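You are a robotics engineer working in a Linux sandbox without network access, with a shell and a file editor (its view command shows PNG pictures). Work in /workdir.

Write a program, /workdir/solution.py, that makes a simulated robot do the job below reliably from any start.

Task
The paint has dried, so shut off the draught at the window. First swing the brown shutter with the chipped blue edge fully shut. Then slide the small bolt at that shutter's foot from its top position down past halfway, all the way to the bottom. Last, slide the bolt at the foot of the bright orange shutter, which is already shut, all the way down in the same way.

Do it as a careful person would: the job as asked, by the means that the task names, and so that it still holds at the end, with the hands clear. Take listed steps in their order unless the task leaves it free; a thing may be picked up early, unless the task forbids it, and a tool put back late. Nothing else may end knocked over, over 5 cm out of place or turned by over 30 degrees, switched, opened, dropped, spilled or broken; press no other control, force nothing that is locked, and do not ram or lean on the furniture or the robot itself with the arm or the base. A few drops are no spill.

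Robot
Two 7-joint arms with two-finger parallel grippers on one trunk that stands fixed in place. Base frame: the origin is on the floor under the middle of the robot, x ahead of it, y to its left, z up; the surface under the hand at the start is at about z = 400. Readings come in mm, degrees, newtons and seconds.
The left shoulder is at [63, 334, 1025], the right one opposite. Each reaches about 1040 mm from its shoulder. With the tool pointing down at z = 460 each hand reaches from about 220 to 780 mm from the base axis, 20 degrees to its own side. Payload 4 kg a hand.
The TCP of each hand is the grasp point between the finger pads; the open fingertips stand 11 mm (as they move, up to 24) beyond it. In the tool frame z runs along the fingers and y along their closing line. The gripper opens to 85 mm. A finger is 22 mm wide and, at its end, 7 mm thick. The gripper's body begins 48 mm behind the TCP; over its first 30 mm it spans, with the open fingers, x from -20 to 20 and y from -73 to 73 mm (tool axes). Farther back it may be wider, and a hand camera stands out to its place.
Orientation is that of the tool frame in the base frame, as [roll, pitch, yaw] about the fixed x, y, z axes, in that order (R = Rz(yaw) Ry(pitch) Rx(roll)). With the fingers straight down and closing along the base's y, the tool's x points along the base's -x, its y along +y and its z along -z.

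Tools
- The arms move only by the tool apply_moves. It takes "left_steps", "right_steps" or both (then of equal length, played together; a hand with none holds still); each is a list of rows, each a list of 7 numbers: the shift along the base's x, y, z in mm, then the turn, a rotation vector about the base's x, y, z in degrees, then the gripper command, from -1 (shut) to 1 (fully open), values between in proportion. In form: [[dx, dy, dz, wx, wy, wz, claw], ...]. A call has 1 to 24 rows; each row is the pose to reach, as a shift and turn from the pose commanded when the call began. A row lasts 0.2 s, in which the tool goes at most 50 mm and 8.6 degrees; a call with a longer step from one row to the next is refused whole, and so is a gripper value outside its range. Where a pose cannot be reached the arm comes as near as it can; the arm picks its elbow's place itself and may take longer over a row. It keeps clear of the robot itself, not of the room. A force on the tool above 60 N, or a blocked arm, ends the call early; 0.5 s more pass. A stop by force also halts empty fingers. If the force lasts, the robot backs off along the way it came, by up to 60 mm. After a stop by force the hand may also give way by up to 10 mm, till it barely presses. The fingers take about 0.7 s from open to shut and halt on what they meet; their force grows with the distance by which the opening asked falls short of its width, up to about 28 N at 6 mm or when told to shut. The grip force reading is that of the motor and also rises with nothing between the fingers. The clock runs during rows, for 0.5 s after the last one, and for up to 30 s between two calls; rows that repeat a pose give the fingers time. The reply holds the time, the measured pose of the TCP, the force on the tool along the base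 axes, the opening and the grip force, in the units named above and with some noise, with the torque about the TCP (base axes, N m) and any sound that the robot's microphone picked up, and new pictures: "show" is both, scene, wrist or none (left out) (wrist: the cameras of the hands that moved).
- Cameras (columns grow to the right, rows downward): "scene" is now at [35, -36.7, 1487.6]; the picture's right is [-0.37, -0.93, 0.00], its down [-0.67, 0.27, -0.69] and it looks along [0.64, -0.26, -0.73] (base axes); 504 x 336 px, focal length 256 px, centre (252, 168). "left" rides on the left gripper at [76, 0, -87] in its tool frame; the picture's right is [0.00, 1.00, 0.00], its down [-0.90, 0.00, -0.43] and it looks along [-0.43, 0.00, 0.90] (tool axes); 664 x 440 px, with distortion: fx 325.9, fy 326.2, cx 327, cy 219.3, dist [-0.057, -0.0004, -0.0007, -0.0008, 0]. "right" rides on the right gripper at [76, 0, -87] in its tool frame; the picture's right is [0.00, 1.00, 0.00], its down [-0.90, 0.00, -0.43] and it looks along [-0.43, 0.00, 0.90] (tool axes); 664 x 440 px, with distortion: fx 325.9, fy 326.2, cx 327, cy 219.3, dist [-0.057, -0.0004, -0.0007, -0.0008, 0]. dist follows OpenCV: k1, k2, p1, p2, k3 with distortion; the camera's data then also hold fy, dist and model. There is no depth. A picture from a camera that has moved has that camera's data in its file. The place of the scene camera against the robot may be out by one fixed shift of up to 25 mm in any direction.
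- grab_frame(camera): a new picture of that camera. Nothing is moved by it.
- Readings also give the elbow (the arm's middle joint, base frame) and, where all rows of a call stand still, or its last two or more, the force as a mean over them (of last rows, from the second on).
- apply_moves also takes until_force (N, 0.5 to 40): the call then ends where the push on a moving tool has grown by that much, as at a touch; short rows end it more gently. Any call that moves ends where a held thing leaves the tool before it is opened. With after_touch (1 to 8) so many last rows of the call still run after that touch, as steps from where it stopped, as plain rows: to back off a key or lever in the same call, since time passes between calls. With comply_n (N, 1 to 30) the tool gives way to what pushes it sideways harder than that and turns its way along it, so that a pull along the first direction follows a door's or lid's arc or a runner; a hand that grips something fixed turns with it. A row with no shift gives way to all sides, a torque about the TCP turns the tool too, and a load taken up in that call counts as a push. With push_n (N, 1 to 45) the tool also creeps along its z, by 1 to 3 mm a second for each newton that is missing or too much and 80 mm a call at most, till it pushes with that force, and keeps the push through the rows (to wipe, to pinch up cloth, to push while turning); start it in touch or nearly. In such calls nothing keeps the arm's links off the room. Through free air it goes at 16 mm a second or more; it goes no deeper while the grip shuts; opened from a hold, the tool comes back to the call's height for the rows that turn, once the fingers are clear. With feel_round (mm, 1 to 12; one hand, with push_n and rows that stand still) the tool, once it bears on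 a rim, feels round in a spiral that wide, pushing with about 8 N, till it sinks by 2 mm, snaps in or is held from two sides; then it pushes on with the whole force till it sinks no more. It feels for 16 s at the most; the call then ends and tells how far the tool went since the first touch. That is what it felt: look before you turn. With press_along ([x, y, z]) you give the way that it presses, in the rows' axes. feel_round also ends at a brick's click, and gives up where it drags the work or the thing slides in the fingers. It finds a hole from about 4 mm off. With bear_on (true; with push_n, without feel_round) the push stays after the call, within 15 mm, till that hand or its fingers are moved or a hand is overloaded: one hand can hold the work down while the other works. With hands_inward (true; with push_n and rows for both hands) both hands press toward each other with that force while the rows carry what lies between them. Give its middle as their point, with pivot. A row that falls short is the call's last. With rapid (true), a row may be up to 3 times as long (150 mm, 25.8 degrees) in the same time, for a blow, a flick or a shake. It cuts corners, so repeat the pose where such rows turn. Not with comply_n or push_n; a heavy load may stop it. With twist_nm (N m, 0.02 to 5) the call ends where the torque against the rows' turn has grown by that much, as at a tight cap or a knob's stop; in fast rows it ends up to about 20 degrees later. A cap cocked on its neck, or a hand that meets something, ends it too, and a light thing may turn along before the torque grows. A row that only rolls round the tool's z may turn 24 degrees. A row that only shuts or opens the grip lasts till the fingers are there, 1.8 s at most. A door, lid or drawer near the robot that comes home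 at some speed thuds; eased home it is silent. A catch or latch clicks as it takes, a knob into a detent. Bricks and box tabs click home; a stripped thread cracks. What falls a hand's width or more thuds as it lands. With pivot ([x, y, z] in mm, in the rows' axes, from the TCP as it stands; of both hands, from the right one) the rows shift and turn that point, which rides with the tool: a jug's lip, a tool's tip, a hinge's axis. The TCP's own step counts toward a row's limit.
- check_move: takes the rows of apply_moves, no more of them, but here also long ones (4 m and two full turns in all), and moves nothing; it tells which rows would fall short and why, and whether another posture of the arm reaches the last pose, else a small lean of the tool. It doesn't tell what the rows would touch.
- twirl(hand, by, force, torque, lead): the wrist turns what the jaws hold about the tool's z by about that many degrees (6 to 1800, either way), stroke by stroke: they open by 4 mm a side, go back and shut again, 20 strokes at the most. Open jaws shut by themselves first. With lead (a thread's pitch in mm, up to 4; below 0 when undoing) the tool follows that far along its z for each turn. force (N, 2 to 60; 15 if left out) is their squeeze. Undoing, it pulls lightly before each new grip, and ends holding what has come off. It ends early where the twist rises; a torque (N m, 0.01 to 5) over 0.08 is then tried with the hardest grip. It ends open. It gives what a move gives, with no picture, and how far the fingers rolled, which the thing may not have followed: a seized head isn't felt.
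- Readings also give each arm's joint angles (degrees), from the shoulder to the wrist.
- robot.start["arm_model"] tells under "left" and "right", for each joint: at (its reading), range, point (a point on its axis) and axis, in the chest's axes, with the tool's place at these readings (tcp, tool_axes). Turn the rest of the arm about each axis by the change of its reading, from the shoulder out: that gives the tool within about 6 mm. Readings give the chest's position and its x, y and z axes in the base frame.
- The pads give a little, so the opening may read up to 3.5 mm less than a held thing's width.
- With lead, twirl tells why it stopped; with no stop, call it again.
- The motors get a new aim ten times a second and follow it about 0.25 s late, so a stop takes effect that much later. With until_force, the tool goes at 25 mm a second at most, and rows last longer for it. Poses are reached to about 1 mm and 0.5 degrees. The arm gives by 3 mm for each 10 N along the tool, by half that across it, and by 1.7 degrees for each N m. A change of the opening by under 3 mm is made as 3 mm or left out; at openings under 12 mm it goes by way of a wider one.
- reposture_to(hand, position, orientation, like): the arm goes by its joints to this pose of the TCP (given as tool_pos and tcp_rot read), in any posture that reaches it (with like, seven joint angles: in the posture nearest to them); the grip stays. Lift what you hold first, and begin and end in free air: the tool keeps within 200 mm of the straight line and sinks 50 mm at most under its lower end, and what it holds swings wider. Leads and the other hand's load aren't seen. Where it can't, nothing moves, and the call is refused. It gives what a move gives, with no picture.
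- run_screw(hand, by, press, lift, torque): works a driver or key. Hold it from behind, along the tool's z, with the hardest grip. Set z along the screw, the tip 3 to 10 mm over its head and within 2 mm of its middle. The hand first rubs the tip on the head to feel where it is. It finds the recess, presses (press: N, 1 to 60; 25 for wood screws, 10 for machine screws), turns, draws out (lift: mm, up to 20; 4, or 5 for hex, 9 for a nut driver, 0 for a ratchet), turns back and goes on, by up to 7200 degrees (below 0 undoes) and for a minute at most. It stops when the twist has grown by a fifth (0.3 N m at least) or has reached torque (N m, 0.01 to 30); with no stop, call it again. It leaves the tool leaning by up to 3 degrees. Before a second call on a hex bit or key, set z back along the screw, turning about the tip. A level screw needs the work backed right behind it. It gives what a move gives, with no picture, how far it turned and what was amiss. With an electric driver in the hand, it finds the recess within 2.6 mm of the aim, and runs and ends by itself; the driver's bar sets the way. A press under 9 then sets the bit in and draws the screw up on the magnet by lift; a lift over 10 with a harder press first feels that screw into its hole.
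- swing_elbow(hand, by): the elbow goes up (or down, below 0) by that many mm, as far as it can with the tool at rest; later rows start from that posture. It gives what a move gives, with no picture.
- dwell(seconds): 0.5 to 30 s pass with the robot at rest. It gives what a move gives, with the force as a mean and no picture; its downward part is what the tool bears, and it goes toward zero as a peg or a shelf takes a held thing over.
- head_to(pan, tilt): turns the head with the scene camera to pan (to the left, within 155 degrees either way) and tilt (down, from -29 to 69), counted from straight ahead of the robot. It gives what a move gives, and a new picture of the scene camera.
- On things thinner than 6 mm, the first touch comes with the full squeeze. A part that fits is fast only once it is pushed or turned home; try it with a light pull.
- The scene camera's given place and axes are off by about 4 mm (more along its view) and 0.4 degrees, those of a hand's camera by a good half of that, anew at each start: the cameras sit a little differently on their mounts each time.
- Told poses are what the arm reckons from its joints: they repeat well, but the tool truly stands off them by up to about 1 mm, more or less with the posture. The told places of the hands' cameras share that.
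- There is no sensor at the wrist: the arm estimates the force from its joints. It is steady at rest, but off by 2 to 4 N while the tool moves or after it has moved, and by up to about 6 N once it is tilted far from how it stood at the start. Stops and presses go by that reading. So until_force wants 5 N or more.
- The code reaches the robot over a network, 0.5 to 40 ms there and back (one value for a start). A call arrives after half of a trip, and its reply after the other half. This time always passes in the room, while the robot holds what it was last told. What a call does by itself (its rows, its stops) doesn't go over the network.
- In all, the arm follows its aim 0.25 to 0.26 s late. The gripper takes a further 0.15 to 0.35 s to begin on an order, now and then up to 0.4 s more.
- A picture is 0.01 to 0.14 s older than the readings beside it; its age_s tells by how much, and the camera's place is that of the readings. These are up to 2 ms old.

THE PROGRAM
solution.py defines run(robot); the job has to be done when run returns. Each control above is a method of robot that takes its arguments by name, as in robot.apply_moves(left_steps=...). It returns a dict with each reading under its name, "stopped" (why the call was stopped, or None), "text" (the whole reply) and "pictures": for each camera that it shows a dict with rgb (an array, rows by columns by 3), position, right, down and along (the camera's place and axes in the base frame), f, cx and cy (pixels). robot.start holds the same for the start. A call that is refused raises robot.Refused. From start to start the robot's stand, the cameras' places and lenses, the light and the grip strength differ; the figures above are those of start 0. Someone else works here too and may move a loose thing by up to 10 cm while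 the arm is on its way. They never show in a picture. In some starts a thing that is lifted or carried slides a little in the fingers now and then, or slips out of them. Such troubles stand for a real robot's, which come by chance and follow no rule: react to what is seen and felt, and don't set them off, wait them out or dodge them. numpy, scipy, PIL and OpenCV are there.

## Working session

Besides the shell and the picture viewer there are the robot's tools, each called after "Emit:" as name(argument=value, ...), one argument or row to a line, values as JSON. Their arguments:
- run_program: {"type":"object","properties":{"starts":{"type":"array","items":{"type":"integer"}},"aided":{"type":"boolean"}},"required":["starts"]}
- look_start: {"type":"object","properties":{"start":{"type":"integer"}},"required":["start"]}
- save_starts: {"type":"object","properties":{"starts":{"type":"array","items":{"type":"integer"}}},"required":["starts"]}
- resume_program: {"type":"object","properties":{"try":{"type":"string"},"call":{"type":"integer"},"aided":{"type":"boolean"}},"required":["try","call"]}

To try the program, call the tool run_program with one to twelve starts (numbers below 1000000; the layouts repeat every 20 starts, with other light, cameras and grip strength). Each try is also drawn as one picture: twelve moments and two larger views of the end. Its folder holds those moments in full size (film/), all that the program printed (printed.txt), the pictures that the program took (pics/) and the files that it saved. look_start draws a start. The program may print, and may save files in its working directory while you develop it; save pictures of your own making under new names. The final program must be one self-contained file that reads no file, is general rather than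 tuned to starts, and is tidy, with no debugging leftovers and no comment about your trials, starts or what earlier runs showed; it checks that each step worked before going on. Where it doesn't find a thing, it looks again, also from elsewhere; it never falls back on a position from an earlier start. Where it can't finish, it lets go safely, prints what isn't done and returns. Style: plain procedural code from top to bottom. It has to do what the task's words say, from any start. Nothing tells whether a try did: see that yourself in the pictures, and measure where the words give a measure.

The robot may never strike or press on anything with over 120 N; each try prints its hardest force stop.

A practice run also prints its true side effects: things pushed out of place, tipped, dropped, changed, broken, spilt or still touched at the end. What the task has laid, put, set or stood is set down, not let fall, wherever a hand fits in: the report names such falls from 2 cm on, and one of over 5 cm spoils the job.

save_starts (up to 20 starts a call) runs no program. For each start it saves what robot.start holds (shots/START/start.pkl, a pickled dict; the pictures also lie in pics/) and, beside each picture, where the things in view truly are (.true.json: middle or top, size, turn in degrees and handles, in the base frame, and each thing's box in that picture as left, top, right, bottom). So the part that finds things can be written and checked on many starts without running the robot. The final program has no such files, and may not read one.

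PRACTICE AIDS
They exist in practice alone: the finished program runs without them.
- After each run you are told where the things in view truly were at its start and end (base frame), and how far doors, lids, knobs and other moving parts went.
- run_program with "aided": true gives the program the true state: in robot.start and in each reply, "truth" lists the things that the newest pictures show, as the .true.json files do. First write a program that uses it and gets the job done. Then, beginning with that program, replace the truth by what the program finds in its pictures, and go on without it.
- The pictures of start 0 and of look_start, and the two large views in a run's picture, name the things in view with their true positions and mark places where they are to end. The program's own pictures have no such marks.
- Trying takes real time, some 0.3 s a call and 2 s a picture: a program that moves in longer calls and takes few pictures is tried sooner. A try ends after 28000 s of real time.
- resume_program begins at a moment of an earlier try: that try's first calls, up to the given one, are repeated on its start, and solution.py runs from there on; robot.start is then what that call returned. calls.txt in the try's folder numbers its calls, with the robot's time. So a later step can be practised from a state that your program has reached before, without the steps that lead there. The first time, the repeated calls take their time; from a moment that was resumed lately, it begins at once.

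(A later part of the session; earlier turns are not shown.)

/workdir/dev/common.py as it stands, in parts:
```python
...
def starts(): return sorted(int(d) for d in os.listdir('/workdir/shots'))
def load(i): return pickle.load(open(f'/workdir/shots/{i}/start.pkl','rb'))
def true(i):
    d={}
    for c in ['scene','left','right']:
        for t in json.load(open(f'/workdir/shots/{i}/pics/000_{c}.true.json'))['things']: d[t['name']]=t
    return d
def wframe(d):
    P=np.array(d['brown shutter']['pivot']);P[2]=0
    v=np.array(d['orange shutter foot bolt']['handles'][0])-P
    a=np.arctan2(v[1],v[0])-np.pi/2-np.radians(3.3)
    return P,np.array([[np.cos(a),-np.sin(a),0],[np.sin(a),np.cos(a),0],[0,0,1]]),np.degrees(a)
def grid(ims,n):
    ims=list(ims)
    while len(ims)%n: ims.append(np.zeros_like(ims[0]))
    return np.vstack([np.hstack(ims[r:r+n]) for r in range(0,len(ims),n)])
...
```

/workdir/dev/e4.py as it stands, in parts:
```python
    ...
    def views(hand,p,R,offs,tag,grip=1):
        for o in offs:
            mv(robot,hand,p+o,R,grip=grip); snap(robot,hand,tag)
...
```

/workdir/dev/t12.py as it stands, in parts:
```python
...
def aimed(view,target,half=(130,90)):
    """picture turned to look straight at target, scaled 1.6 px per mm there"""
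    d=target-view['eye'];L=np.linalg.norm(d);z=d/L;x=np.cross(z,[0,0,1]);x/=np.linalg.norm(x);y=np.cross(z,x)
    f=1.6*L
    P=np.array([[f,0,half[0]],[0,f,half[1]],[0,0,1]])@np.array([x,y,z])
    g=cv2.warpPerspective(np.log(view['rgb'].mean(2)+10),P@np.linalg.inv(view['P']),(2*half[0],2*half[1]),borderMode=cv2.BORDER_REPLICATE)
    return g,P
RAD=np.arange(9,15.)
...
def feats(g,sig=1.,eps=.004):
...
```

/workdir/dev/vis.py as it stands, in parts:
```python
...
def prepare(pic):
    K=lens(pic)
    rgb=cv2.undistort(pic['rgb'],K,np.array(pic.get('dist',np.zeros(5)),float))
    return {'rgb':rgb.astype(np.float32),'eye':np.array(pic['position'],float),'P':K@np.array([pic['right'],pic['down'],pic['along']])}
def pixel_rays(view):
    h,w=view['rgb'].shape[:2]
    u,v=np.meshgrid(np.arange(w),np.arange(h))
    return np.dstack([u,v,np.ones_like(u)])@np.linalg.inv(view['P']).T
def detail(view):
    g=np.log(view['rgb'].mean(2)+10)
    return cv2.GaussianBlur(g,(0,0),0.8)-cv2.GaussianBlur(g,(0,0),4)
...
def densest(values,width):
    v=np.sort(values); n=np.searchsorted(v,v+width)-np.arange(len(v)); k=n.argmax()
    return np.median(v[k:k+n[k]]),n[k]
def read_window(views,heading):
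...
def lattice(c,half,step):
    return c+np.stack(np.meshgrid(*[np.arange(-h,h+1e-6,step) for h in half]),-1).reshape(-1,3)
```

View /workdir/m0.png

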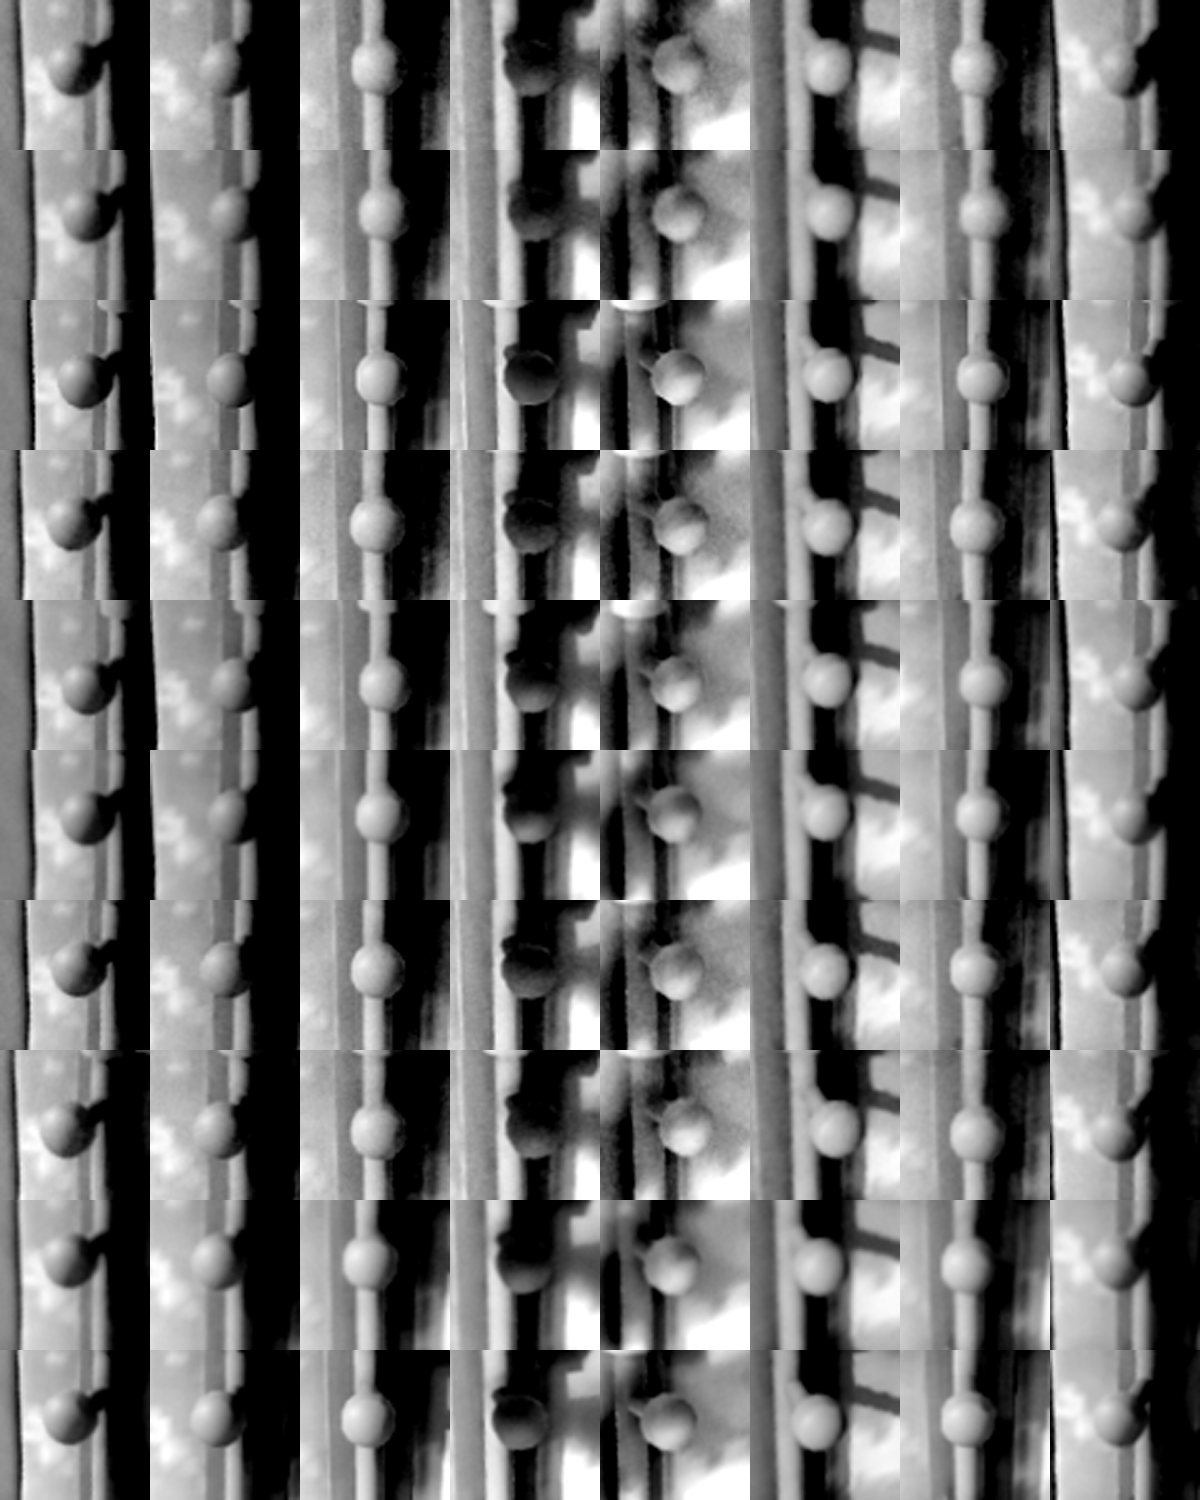

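```bash
cd /workdir/dev; cat > t14.py <<'E'
from t12 import *
from collections import defaultdict
res=defaultdict(list)
for nm,V,H,P,R,b in D:
    c=np.array([-44,b[1],805]);G=lattice(c,(14,64,44),2);X=G@R.T+P;e=G-b
    near=(np.linalg.norm(e[:,1:],axis=1)<8)&(abs(e[:,0])<10);far=np.linalg.norm(e[:,1:],axis=1)>12;vfar=np.linalg.norm(e[:,1:],axis=1)>25
    sc=defaultdict(list)
    for v in V+H:
        g,Pm=aimed(v,R@c+P);q=(X-v['eye'])@Pm.T;r=np.linalg.norm(np.cross(Pm[0],Pm[2]))*7/q[:,2]
        o=feats(g);p=lambda k:o[k].clip(0)
        o2={'inw*disc':o['inw*disc'],'discmin':p('discmin'),'inw*discmin':p('inw')*p('discmin'),'id+rim2':o['inw*disc']+p('rimcs')**2,'id+rimmin2':o['inw*disc']+p('rimmin')**2,'disc+rim':p('discmin')+p('rimmin'),'disc*rim':p('disccs')*p('rimcs'),'discs*inw':p('discs')*p('inw'),'disc2':p('discmin')**2,'inw2':p('inw')**2}
        for k,m in o2.items(): sc[k].append(ndimage.map_coordinates(m,[r-RAD[0],q[:,1]/q[:,2],q[:,0]/q[:,2]],order=1,mode='nearest'))
    for k,s in sc.items():
        s=np.array(s)
        for cn,m in((('dn',s.mean(0)),) if not H else(('near',s[:5].mean(0)),('all8',s.mean(0)))):
            res[k,cn].append([m[near].max(),m[far].max(),m[vfar].max(),*e[near][m[near].argmax()]])
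for k,S in sorted(res.items(),key=lambda t:t[0][::-1]):
    S=np.array(S);print(k,'true %.2f..%.2f false %.2f %.2f'%(S[:,0].min(),S[:,0].max(),S[:,1].max(),S[:,2].max()),'ratio %.2f %.2f'%((S[:,0]/S[:,1]).min(),(S[:,0]/S[:,2]).min()),'err',S[:,3:].mean(0),S[:,3:].std(0))
E
time python t14.py
```

```text
('disc*rim', 'all8') true 0.09..0.22 false 0.13 0.13 ratio 0.79 0.79 err [-1.1  2.   1.7] [3.66 1.41 2.3 ]
('disc+rim', 'all8') true 0.36..0.81 false 0.52 0.52 ratio 0.88 0.88 err [-3.4  2.6  3. ] [2.65 1.43 1.79]
('disc2', 'all8') true 0.08..0.23 false 0.09 0.09 ratio 1.42 1.42 err [-1.9  3.   2.7] [3.   1.61 1.82]
('discmin', 'all8') true 0.23..0.44 false 0.30 0.30 ratio 1.12 1.12 err [-2.1  3.   2.7] [2.79 1.61 1.82]
('discs*inw', 'all8') true 0.20..0.39 false 0.21 0.21 ratio 1.38 1.38 err [-1.9  2.1  2.6] [3.   1.34 1.96]
('id+rim2', 'all8') true 0.26..0.61 false 0.39 0.39 ratio 0.91 0.91 err [-2.5  2.1  2.6] [2.82 1.34 1.96]
('id+rimmin2', 'all8') true 0.23..0.54 false 0.29 0.29 ratio 1.05 1.05 err [-2.5  2.2  2.5] [2.96 1.54 2.18]
('inw*disc', 'all8') true 0.19..0.39 false 0.24 0.24 ratio 1.13 1.13 err [-2.   2.2  2.5] [2.79 1.54 2.09]
('inw*discmin', 'all8') true 0.15..0.34 false 0.21 0.21 ratio 1.30 1.30 err [-2.1  2.2  2.5] [2.79 1.54 2.09]
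('inw2', 'all8') true 0.36..0.59 false 0.53 0.53 ratio 0.90 0.90 err [-1.1  1.7  1.9] [2.79 1.71 2.23]
('disc*rim', 'dn') true 0.21..0.33 false 0.16 0.16 ratio 1.43 1.43 err [-1.7  2.5  2.5] [2.92 1.53 2.44]
('disc+rim', 'dn') true 0.64..0.93 false 0.56 0.56 ratio 1.25 1.25 err [-2.8  3.1  3.3] [3.03 1.73 2.03]
('disc2', 'dn') true 0.20..0.35 false 0.14 0.14 ratio 1.52 1.52 err [-2.1  2.7  2.8] [2.72 1.58 1.94]
('discmin', 'dn') true 0.39..0.59 false 0.28 0.28 ratio 1.57 1.57 err [-2.5  2.9  3.2] [2.89 1.48 2.04]
('discs*inw', 'dn') true 0.33..0.55 false 0.19 0.16 ratio 1.98 2.53 err [-1.   2.1  2.3] [2.61 1.34 1.93]
('id+rim2', 'dn') true 0.53..0.83 false 0.37 0.31 ratio 1.68 1.97 err [-1.1  2.1  2.1] [2.72 1.34 2.05]
('id+rimmin2', 'dn') true 0.45..0.69 false 0.30 0.25 ratio 1.67 2.18 err [-1.8  2.4  2.6] [2.56 1.5  1.91]
('inw*disc', 'dn') true 0.38..0.58 false 0.24 0.19 ratio 1.72 2.50 err [-1.1  2.4  2.3] [2.79 1.62 1.93]
('inw*discmin', 'dn') true 0.31..0.51 false 0.19 0.15 ratio 1.81 2.74 err [-1.6  2.4  2.5] [2.76 1.62 1.99]
('inw2', 'dn') true 0.56..0.80 false 0.50 0.44 ratio 1.46 1.52 err [-0.7  1.9  1.9] [2.85 1.48 1.73]
('disc*rim', 'near') true 0.06..0.23 false 0.12 0.12 ratio 0.51 0.51 err [-4.8  2.1  3.1] [3.03 1.34 2.32]
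('disc+rim', 'near') true 0.34..0.83 false 0.47 0.47 ratio 0.86 0.86 err [-4.8  2.4  3. ] [2.44 1.2  1.9 ]
('disc2', 'near') true 0.06..0.20 false 0.09 0.09 ratio 0.62 0.62 err [-2.7  2.9  2.6] [3.42 1.61 1.74]
('discmin', 'near') true 0.17..0.41 false 0.28 0.28 ratio 0.82 0.82 err [-4.5  2.6  3.1] [2.44 1.43 2.05]
('discs*inw', 'near') true 0.14..0.35 false 0.20 0.20 ratio 0.96 0.96 err [-3.9  2.1  3.1] [2.72 1.34 2.05]
('id+rim2', 'near') true 0.21..0.60 false 0.33 0.33 ratio 0.72 0.72 err [-4.6  2.1  3. ] [3.01 1.34 2.28]
('id+rimmin2', 'near') true 0.18..0.54 false 0.28 0.28 ratio 0.86 0.86 err [-3.8  2.1  2.7] [2.64 1.34 2.03]
('inw*disc', 'near') true 0.13..0.33 false 0.24 0.24 ratio 0.76 0.76 err [-3.5  2.1  3. ] [2.82 1.34 2.19]
('inw*discmin', 'near') true 0.11..0.29 false 0.20 0.20 ratio 0.89 0.89 err [-3.3  2.2  2.7] [3.54 1.25 2.22]
('inw2', 'near') true 0.26..0.52 false 0.51 0.51 ratio 0.70 0.70 err [-1.4  1.8  1.8] [3.26 1.66 2.32]
real	0m36.086s
user	0m35.846s
sys	0m0.828s
```

```bash
cd /workdir/dev; cat > t15.py <<'E'
from t12 import *
import vis
from vis import *
def point_cloud(views,near,far):
    ref=views[0]; a=detail(ref); size=a.shape[::-1]
    box=lambda x:cv2.blur(x,(11,11))
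    aa=box(a*a)
    inv=np.linspace(1/far,1/near,110)
    others=[(v,detail(v)) for v in views[1:]]
    scores=[]
    for q in inv:
        s=[]
        for v,b in others:
            H=v['P']@np.linalg.inv(ref['P'])+q*np.outer(v['P']@(ref['eye']-v['eye']),[0,0,1])
            w=cv2.warpPerspective(b,H,size,flags=cv2.INTER_LINEAR|cv2.WARP_INVERSE_MAP)
            s.append(box(a*w)/np.sqrt(aa*box(w*w)+1e-10))
        scores.append(np.mean(s,0))
    scores=np.array(scores)
    k=scores.argmax(0).clip(1,len(inv)-2)
    lo,mid,hi=(np.take_along_axis(scores,k[None]+j,0)[0] for j in(-1,0,1))
    sure=(mid>0.8)&(mid>lo)&(mid>hi)
    q=inv[k]+(inv[1]-inv[0])*0.5*(lo-hi)/np.minimum(lo-2*mid+hi,-1e-6)
    return ref['eye']+pixel_rays(ref)/q[...,None],sure
ims=[]
for nm,V,H,P,R,b in D:
    if H: continue
    X,sure=point_cloud([V[2],V[1],V[3]],120,400);Q=(X-P)@R
    ims.append(cv2.resize((cv2.applyColorMap(np.clip((Q[...,0]+60)*3.2,0,255).astype('u1'),cv2.COLORMAP_TURBO)*sure[...,None])[::-1,::-1],None,fx=.6,fy=.6))
    Q=Q[sure];Q=Q[(Q[:,2]>745)&(Q[:,2]<870)]
    o=[densest(Q[(Q[:,1]>b[1]+lo)&(Q[:,1]<b[1]+hi),0],6) for lo,hi in((-100,100),(-100,15),(80,200))]
    c=np.array([-44,b[1],805]);G=lattice(c,(14,64,44),2);F=[]
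    for v in V:
        g,Pm=aimed(v,R@c+P);F.append((feats(g),Pm,v['eye']))
    def sc(G,fn):
        s=[]
        for o_,Pm,eye in F:
            q=(G@R.T+P-eye)@Pm.T;r=np.linalg.norm(np.cross(Pm[0],Pm[2]))*7/q[:,2]
            s.append(ndimage.map_coordinates(fn(o_),[r-RAD[0],q[:,1]/q[:,2],q[:,0]/q[:,2]],order=1,mode='nearest'))
        m=np.mean(s,0);return G[m.argmax()],m.max()
    k,m=sc(G,lambda o:o['inw'].clip(0)*o['discs'].clip(0))
    k2,m2=sc(lattice(k,(6,5,5),.5),lambda o:o['rimcs']);k3,m3=sc(lattice(k,(6,5,5),.5),lambda o:o['rims'])
    print(nm,' '.join('%.1f/%d'%x for x in o),k-b,k2-b,'%.2f'%m2,k3-b,'%.2f'%m3,'off %.1f'%(o[0][0]-k2[0]))
cv2.imwrite('../m0.png',grid(ims[:12],4))
E
time python t15.py
```

```text
Traceback (most recent call last):
  File "/workdir/dev/t15.py", line 40, in <module>
    k,m=sc(G,lambda o:o['inw'].clip(0)*o['discs'].clip(0))
        ~~^^^^^^^^^^^^^^^^^^^^^^^^^^^^^^^^^^^^^^^^^^^^^^^^
  File "/workdir/dev/t15.py", line 38, in sc
    s.append(ndimage.map_coordinates(fn(o_),[r-RAD[0],q[:,1]/q[:,2],q[:,0]/q[:,2]],order=1,mode='nearest'))
                                               ~~~^^^
TypeError: 'float' object is not subscriptable

real	0m2.497s
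user	0m2.342s
sys	0m1.025s
```

View /workdir/m0.png

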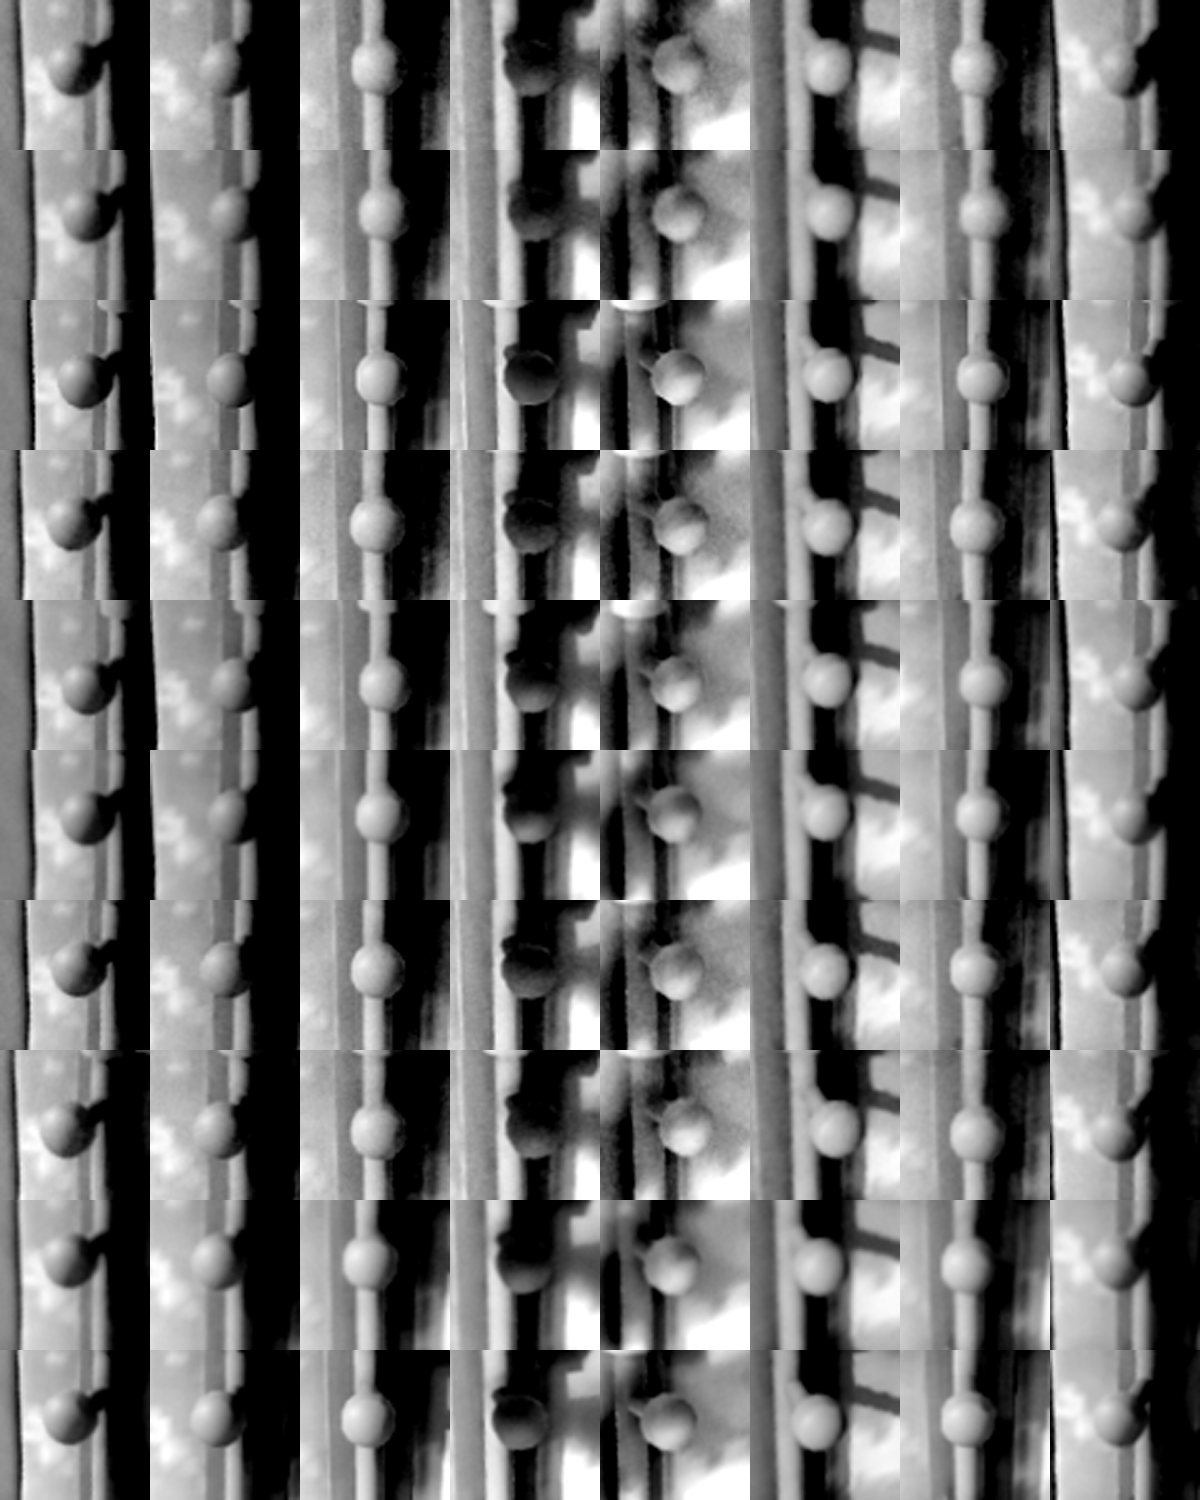

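```bash
cd /workdir/dev; sed -i 's/^from vis import \*/from vis import detail,pixel_rays,densest/' t15.py; time python t15.py
```

```text
start17brown dn -17.6/8129 -17.5/5021 -18.7/3058 [-1.  2.  4.] [-1.  -0.5  2.5] 0.42 [-1.  -0.5  2.5] 0.31 off 28.4
start17orange dn -17.5/10605 -17.7/4662 -17.7/1200 [-3.  2.  4.] [-1.5  0.   3. ] 0.57 [-1.5  0.   3. ] 0.50 off 29.0
start3brown dn -12.8/8617 -13.2/5366 -14.1/3829 [1. 0. 4.] [ 3.5 -1.5  1.5] 0.45 [ 2.  -2.   2.5] 0.38 off 28.7
start3orange dn -17.2/17307 -17.5/6527 -16.6/7086 [-3.  0.  4.] [-0.5 -3.   2.5] 0.58 [-0.5 -3.   2.5] 0.52 off 28.3
start10brown dn -14.3/10015 -14.5/6737 -14.4/6138 [1. 2. 0.] [-5.   2.   3.5] 0.41 [ 2.  -1.5 -1.5] 0.32 off 35.7
start10orange dn -10.9/10462 -10.8/3934 -11.9/1716 [3. 2. 0.] [ 5.5  1.  -2. ] 0.54 [ 4.5  0.5 -1.5] 0.49 off 28.6
start1009brown dn -18.1/8420 -18.2/5750 -18.2/3047 [-3.  2.  2.] [-2.   0.5  1.5] 0.46 [-2.   0.5  1.5] 0.40 off 28.9
start1009orange dn -12.2/11310 -12.6/4494 -12.2/2264 [-1.  0.  2.] [ 3.5 -2.  -1. ] 0.55 [ 2.5 -2.5 -0.5] 0.51 off 29.3
start1016brown dn -13.1/9433 -13.0/5998 -14.5/5894 [ 1.  0. -2.] [ 4.  -1.5 -4.5] 0.44 [ 3. -2. -4.] 0.37 off 27.9
start1016orange dn -21.9/20414 -21.7/7058 -22.2/11488 [-7.  4.  2.] [-5.5  2.   0.5] 0.54 [-6.   2.   0.5] 0.50 off 28.6
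start37brown dn -12.1/11717 -12.1/7441 -12.2/9753 [1. 2. 4.] [-4.  2.  6.] 0.43 [3.  2.5 3.5] 0.30 off 36.9
start37orange dn -14.1/17198 -14.1/6009 -14.3/8186 [-1.  2.  4.] [ 2.5 -0.5  1. ] 0.55 [ 1.5 -1.   1.5] 0.47 off 28.4
start6brown dn -15.4/9109 -15.8/6021 -16.5/4049 [1. 2. 2.] [1. 0. 1.] 0.44 [0.  0.  1.5] 0.37 off 28.6
start6orange dn -14.4/17923 -14.5/6050 -13.9/9361 [1. 2. 2.] [ 3.  -0.5 -0.5] 0.53 [ 2. -1.  0.] 0.47 off 27.6
start7brown dn -20.8/9634 -20.8/6547 -21.4/3365 [-5.  2.  2.] [-4.   0.   0.5] 0.46 [-5.5  0.   1.5] 0.36 off 28.2
start7orange dn -12.0/15923 -11.8/4822 -12.1/9417 [3. 4. 0.] [ 4.   1.5 -1.5] 0.52 [ 3.  1. -1.] 0.46 off 29.0
start8brown dn -16.8/12510 -16.4/7642 -17.2/11168 [-3.  4.  6.] [1.  2.5 2.5] 0.43 [-1.5  1.5  4. ] 0.34 off 27.2
start8orange dn -16.9/14045 -17.0/5258 -16.8/4080 [-3.  2.  4.] [-1.  -0.5  1.5] 0.54 [-1.5 -0.5  2. ] 0.46 off 29.1
start9brown dn -16.2/12281 -16.1/7548 -16.8/11872 [1. 4. 2.] [0.  2.5 1.5] 0.44 [-0.5  2.5  2. ] 0.33 off 28.8
start9orange dn -16.3/13635 -15.4/4352 -17.2/5623 [-3.  4.  0.] [-0.5  2.  -2.5] 0.55 [-1.   2.  -2.5] 0.50 off 29.2
real	0m24.608s
user	0m26.076s
sys	0m3.345s
```

```bash
cd /workdir/dev; cat > t16.py <<'E'
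from common import *
import glob
from vis import *
ims=[]
for f in sorted(glob.glob('../runs/0*_start*/pics.pkl')):
    if f[8:11]<'008': continue
    PI,T=pickle.load(open(f,'rb'));P,R,a=wframe(T)
    V=[prepare(p) for p in PI if p['tag']=='first']
    al=PI[0]['along'];h=np.degrees(np.arctan2(al[1],al[0]))
    w=read_window(V,h);t=lambda q:(w['o']+w['A'].T@q-P)@R
    print(f[8:-9].ljust(14),'eye',(V[0]['eye']-P)@R,'dyaw %.1f'%(w['yaw']-a),'n',w['n'],w['nw'],'span',t([0,w['span'][0],0]),t([0,w['span'][1],0])[:2],'edge',t(w['edge']),w['nb'],round(w['eh']))
    ims.append(cv2.resize(V[0]['rgb'].astype('u1')[::-1,::-1],None,fx=.62,fy=.62,interpolation=cv2.INTER_AREA))
cv2.imwrite('../m0.png',grid(ims[:20],4)[...,::-1])
E
time python t16.py
```

```text
008_start1     eye [-561.3  629.  1137.9] dyaw 0.1 n 29830 59776 span [-10.5 471.1 728.1] [-10.9 791.1] edge [-92.4 379.2 942.9] 364 52
008_start1009  eye [-487.   683.1 1137.6] dyaw 0.2 n 54634 42531 span [ -9.9 462.7 721.5] [-11.1 792.7] edge [-92.4 373.4 991.5] 1393 134
008_start1016  eye [-620.2  641.8 1137. ] dyaw 0.4 n 53033 56084 span [-13.  438.9 721.9] [-15.6 788.9] edge [-74.6 254.1 831.3] 44 12
008_start17    eye [-416.2  585.3 1171. ] dyaw 1.2 n 23267 27074 span [ -4.9 479.6 709.8] [-11.4 789.6] edge [ -88.7  375.  1047.3] 3285 193
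008_start2     eye [-546.5  590.2 1138. ] dyaw 0.3 n 59276 52996 span [  1.5 487.1 719.5] [ -0.2 797.1] edge [-74.5 374.1 942.6] 553 70
008_start21    eye [-548.7  585.7 1138. ] dyaw 0.3 n 44786 39304 span [ -5.4 474.6 718.4] [ -7.3 794.6] edge [-80.3 373.3 934.9] 418 59
008_start24    eye [-608.7  627.3 1137. ] dyaw 0.5 n 45216 47123 span [ -2.4 437.8 718.1] [ -5.2 787.8] edge [-83.8 374.9 969.5] 546 114
008_start37    eye [-412.7  471.4 1136.9] dyaw -0.1 n 46781 67972 span [ -4.8 480.9 722.6] [ -4.4 790.9] edge [-79.  375.7 960.4] 846 84
008_start4     eye [-613.1  656.7 1137.7] dyaw -0.8 n 37871 31960 span [  6.3 429.4 713.8] [ 11.2 799.4] edge [-47.1 238.3 824.2] 38 12
008_start42    eye [-572.1  664.5 1168.2] dyaw 0.2 n 55761 58316 span [ -8.4 475.4 718.6] [ -9.4 785.4] edge [-92.7 375.4 969.9] 773 111
008_start5     eye [-575.9  605.6 1137.4] dyaw 0.1 n 45950 34359 span [ -8.5 482.5 721.3] [ -8.9 792.5] edge [-83.9 376.9 935.9] 220 39
008_start57    eye [-495.1  525.6 1193.1] dyaw 0.4 n 56712 67958 span [ -5.3 457.2 718.5] [ -7.3 787.2] edge [-84.8 378.9 971.3] 730 120
009_start17    eye [-418.8  585.2 1163.4] dyaw 0.1 n 27795 41340 span [-12.5 483.1 721.4] [-12.9 783.1] edge [ -94.9  378.1 1012.2] 2370 203
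009_start3     eye [-602.   651.8 1130.5] dyaw -0.0 n 48653 60532 span [-11.1 438.5 722. ] [-10.9 788.5] edge [-88.1 373.7 934.9] 180 38
010_start10    eye [-569.1  600.2 1129.4] dyaw 0.6 n 47881 37885 span [ -4.8 485.8 715. ] [ -8.  785.8] edge [-81.3 379.2 931.4] 316 50
010_start1009  eye [-489.7  684.5 1130. ] dyaw 0.2 n 46943 45334 span [ -7.  452.4 718.6] [ -8.1 782.4] edge [-92.4 373.8 968.7] 913 100
010_start1016  eye [-621.9  642.  1129.4] dyaw 0.6 n 55399 64386 span [-13.4 461.1 721.6] [-16.6 791. ] edge [-85.2 377.5 918.1] 116 280
010_start37    eye [-414.3  470.9 1128.9] dyaw -0.2 n 37936 75510 span [ -5.6 469.7 718.7] [ -4.7 789.7] edge [-82.  377.2 970.3] 1090 238
010_start6     eye [-564.7  590.9 1129.8] dyaw 0.3 n 54322 57134 span [ -6.9 455.4 720.2] [ -8.7 785.4] edge [-86.5 376.4 963.3] 740 154
010_start7     eye [-575.6  608.6 1129.8] dyaw 0.9 n 58447 56506 span [ -4.5 463.5 718.6] [ -9.5 793.5] edge [-82.2 378.9 943.7] 354 100
010_start8     eye [-613.6  653.6 1129.4] dyaw 0.3 n 48493 52034 span [-10.1 488.8 721.2] [-11.6 788.8] edge [-86.5 376.2 928.8] 202 41
010_start9     eye [-560.3  630.6 1173.5] dyaw 0.6 n 52727 60806 span [ -7.1 437.9 720.1] [-10.7 787.9] edge [-81.8 380.  952.3] 612 85
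real	0m13.040s
user	0m16.907s
sys	0m2.252s
```

View /workdir/m0.png

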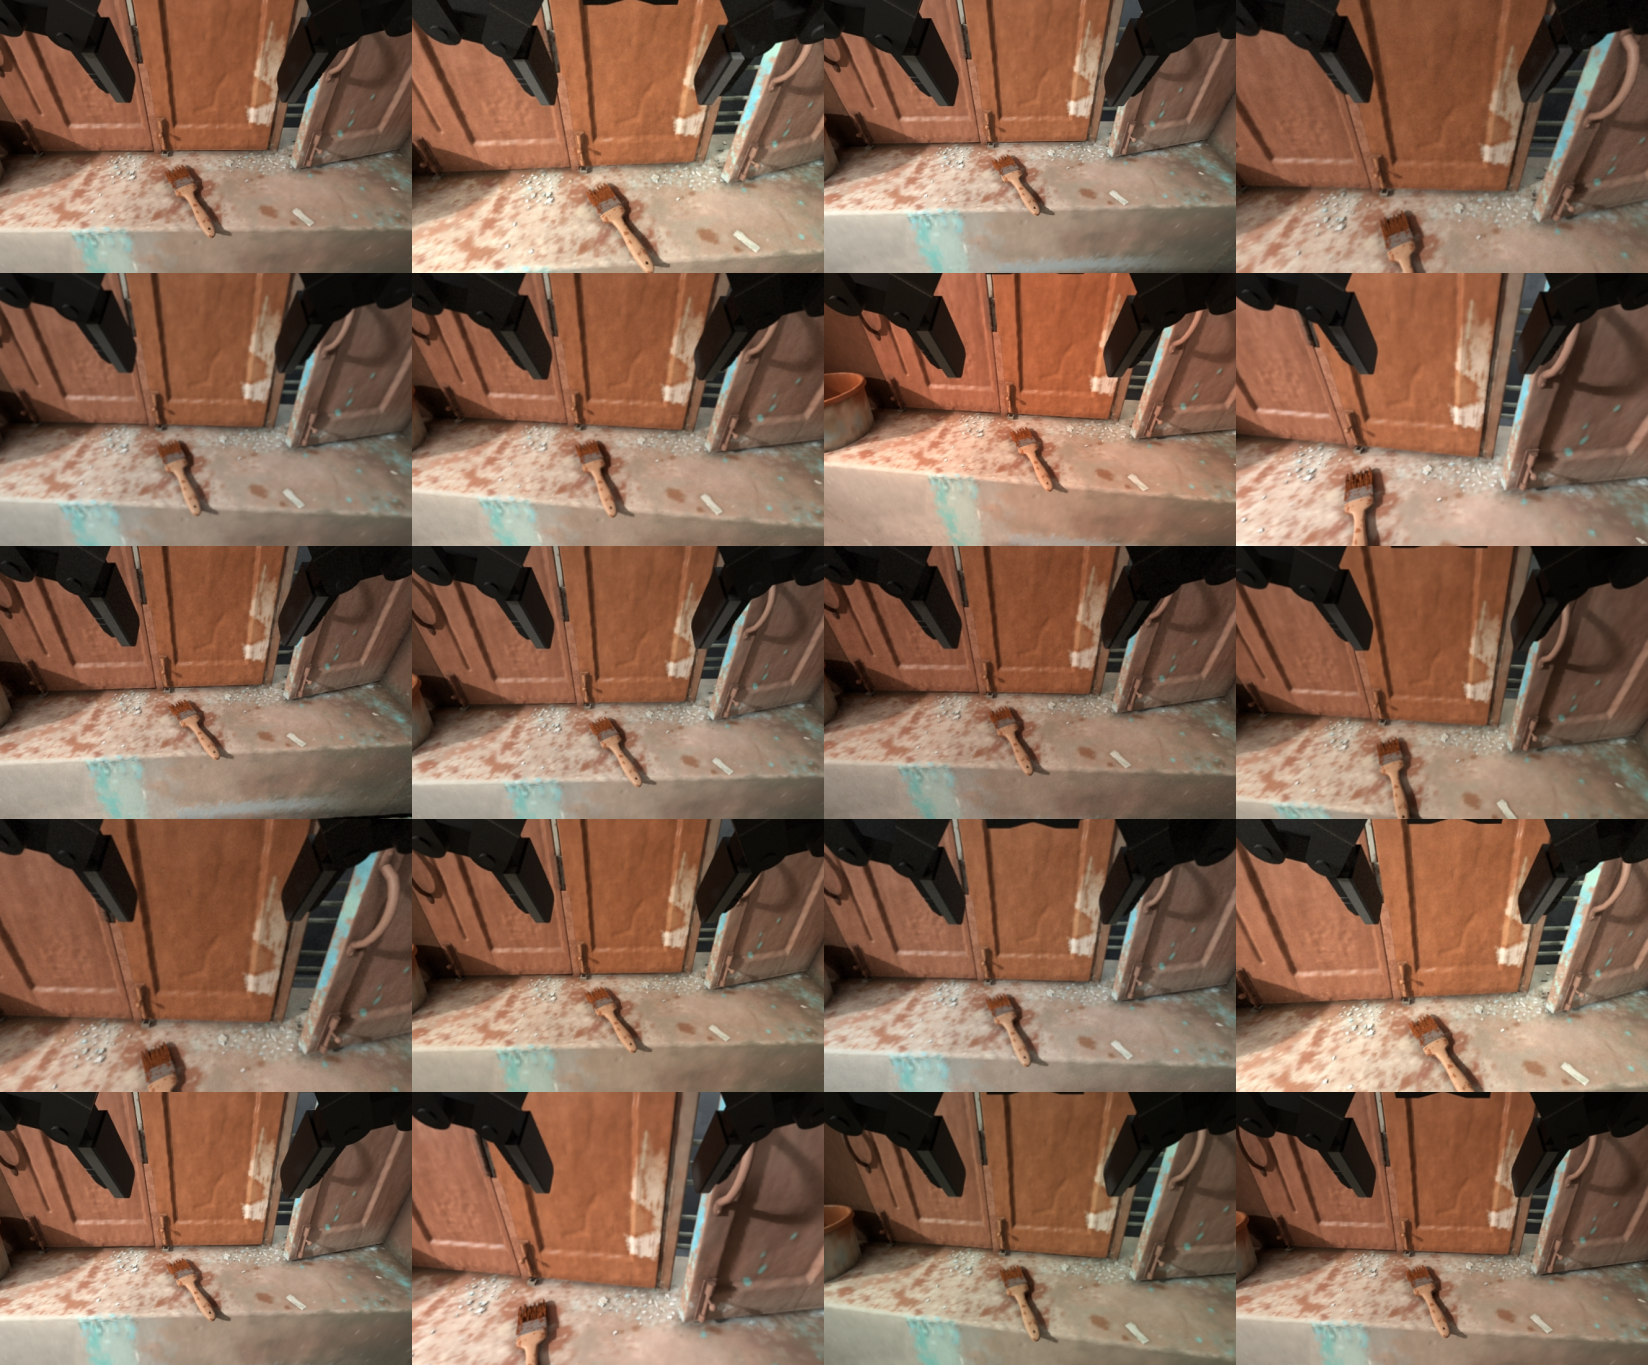

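```bash
cd /workdir/dev; python - <<'E'
from common import *
seen={}
for i in starts():
    d=true(i)
    try:P,R,a=wframe(d)
    except KeyError: continue
    for k,t in d.items():
        if 'chip' in k: continue
        seen.setdefault(k,[]).append(((np.array(t.get('middle',t.get('top')))-P)@R,t.get('size')))
for k,v in seen.items(): print(k,len(v),np.min([x[0] for x in v],0),np.max([x[0] for x in v],0),v[0][1])
s=load(3);print({k:(v if k!='rgb' else v.shape) for k,v in s['pictures']['left'].items()}); print(s['pictures']['scene'].keys())
E
grep -h "would fall short" ../runs/009_start3/log.txt | cut -c1-700
```

```text
{'stopped': None, 'text': 'right hand would fall short: row 2 (row 2: joint 4 at its end (1 is at the shoulder); short by 791.0 mm and 0.0 degrees; no clear posture reaches the last pose from here)', 'right hand would fall short': 'row 2 (row 2: joint 4 at its end (1 is at the shoulder); short by 791.0 mm and 0.0 degrees; no clear posture reaches the last pose from here)', 'truth': [{'name': 'brown shutter', 'centre': [829.0, -241.0, 1291.0], 'handles': [[713.0, -76.0, 1074.0]], 'moves': 'turns', 'axis': [0.0, 0.0, 1.0], 'pivot': [893.0, -407.0, 1200.0], 'now': 14.3, 'shut_open': [0.0, 72.0]}, {'name': 'brown shutter foot bolt', 'centre': [740.0, -85.0, 803.0], 'handles': [[724.0, -91.0, 812Traceback (most recent call last):
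  File "<stdin>", line 9, in <module>
TypeError: unsupported operand type(s) for -: 'NoneType' and 'float'
```

```bash
cd /workdir/dev; python - <<'E'
from common import *
seen={}
for i in starts():
    d=true(i)
    try:P,R,a=wframe(d)
    except KeyError: continue
    for k,t in d.items():
        if 'chip' in k: continue
        seen.setdefault(k,[]).append(((np.array(t.get('centre',t.get('top')))-P)@R,t.get('size')))
for k,v in seen.items(): print(k,len(v),np.min([x[0] for x in v],0),np.max([x[0] for x in v],0),v[0][1])
s=load(3);print({k:(v if k!='rgb' else v.shape) for k,v in s['pictures']['left'].items()}); print(s['pictures']['scene'].keys())
E
```

```text
brown shutter 80 [ -44.7  172.  1291. ] [ -43.4  173.7 1291. ] None
brown shutter foot bolt 77 [-115.   337.5  803. ] [-113.8  339.1  803. ] None
orange shutter foot bolt 80 [-28.6 773.4 803. ] [-26.8 774.7 803. ] None
orange shutter 11 [  -0.6  615.5 1292. ] [   0.2  616.5 1292. ] None
{'position': array([ 255. ,  180.9, 1270.9]), 'right': array([-0.,  1.,  0.]), 'down': array([0.9, 0. , 0.4]), 'along': array([ 0.4,  0. , -0.9]), 'f': 325.9, 'cx': 327.0, 'cy': 219.3, 'fy': 326.2, 'dist': array([-0.1, -0. , -0. , -0. ,  0. ]), 'model': 'radial', 'age_s': 0.061, 'rgb': (440, 664, 3)}
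dict_keys(['position', 'right', 'down', 'along', 'f', 'cx', 'cy', 'age_s', 'rgb'])
```

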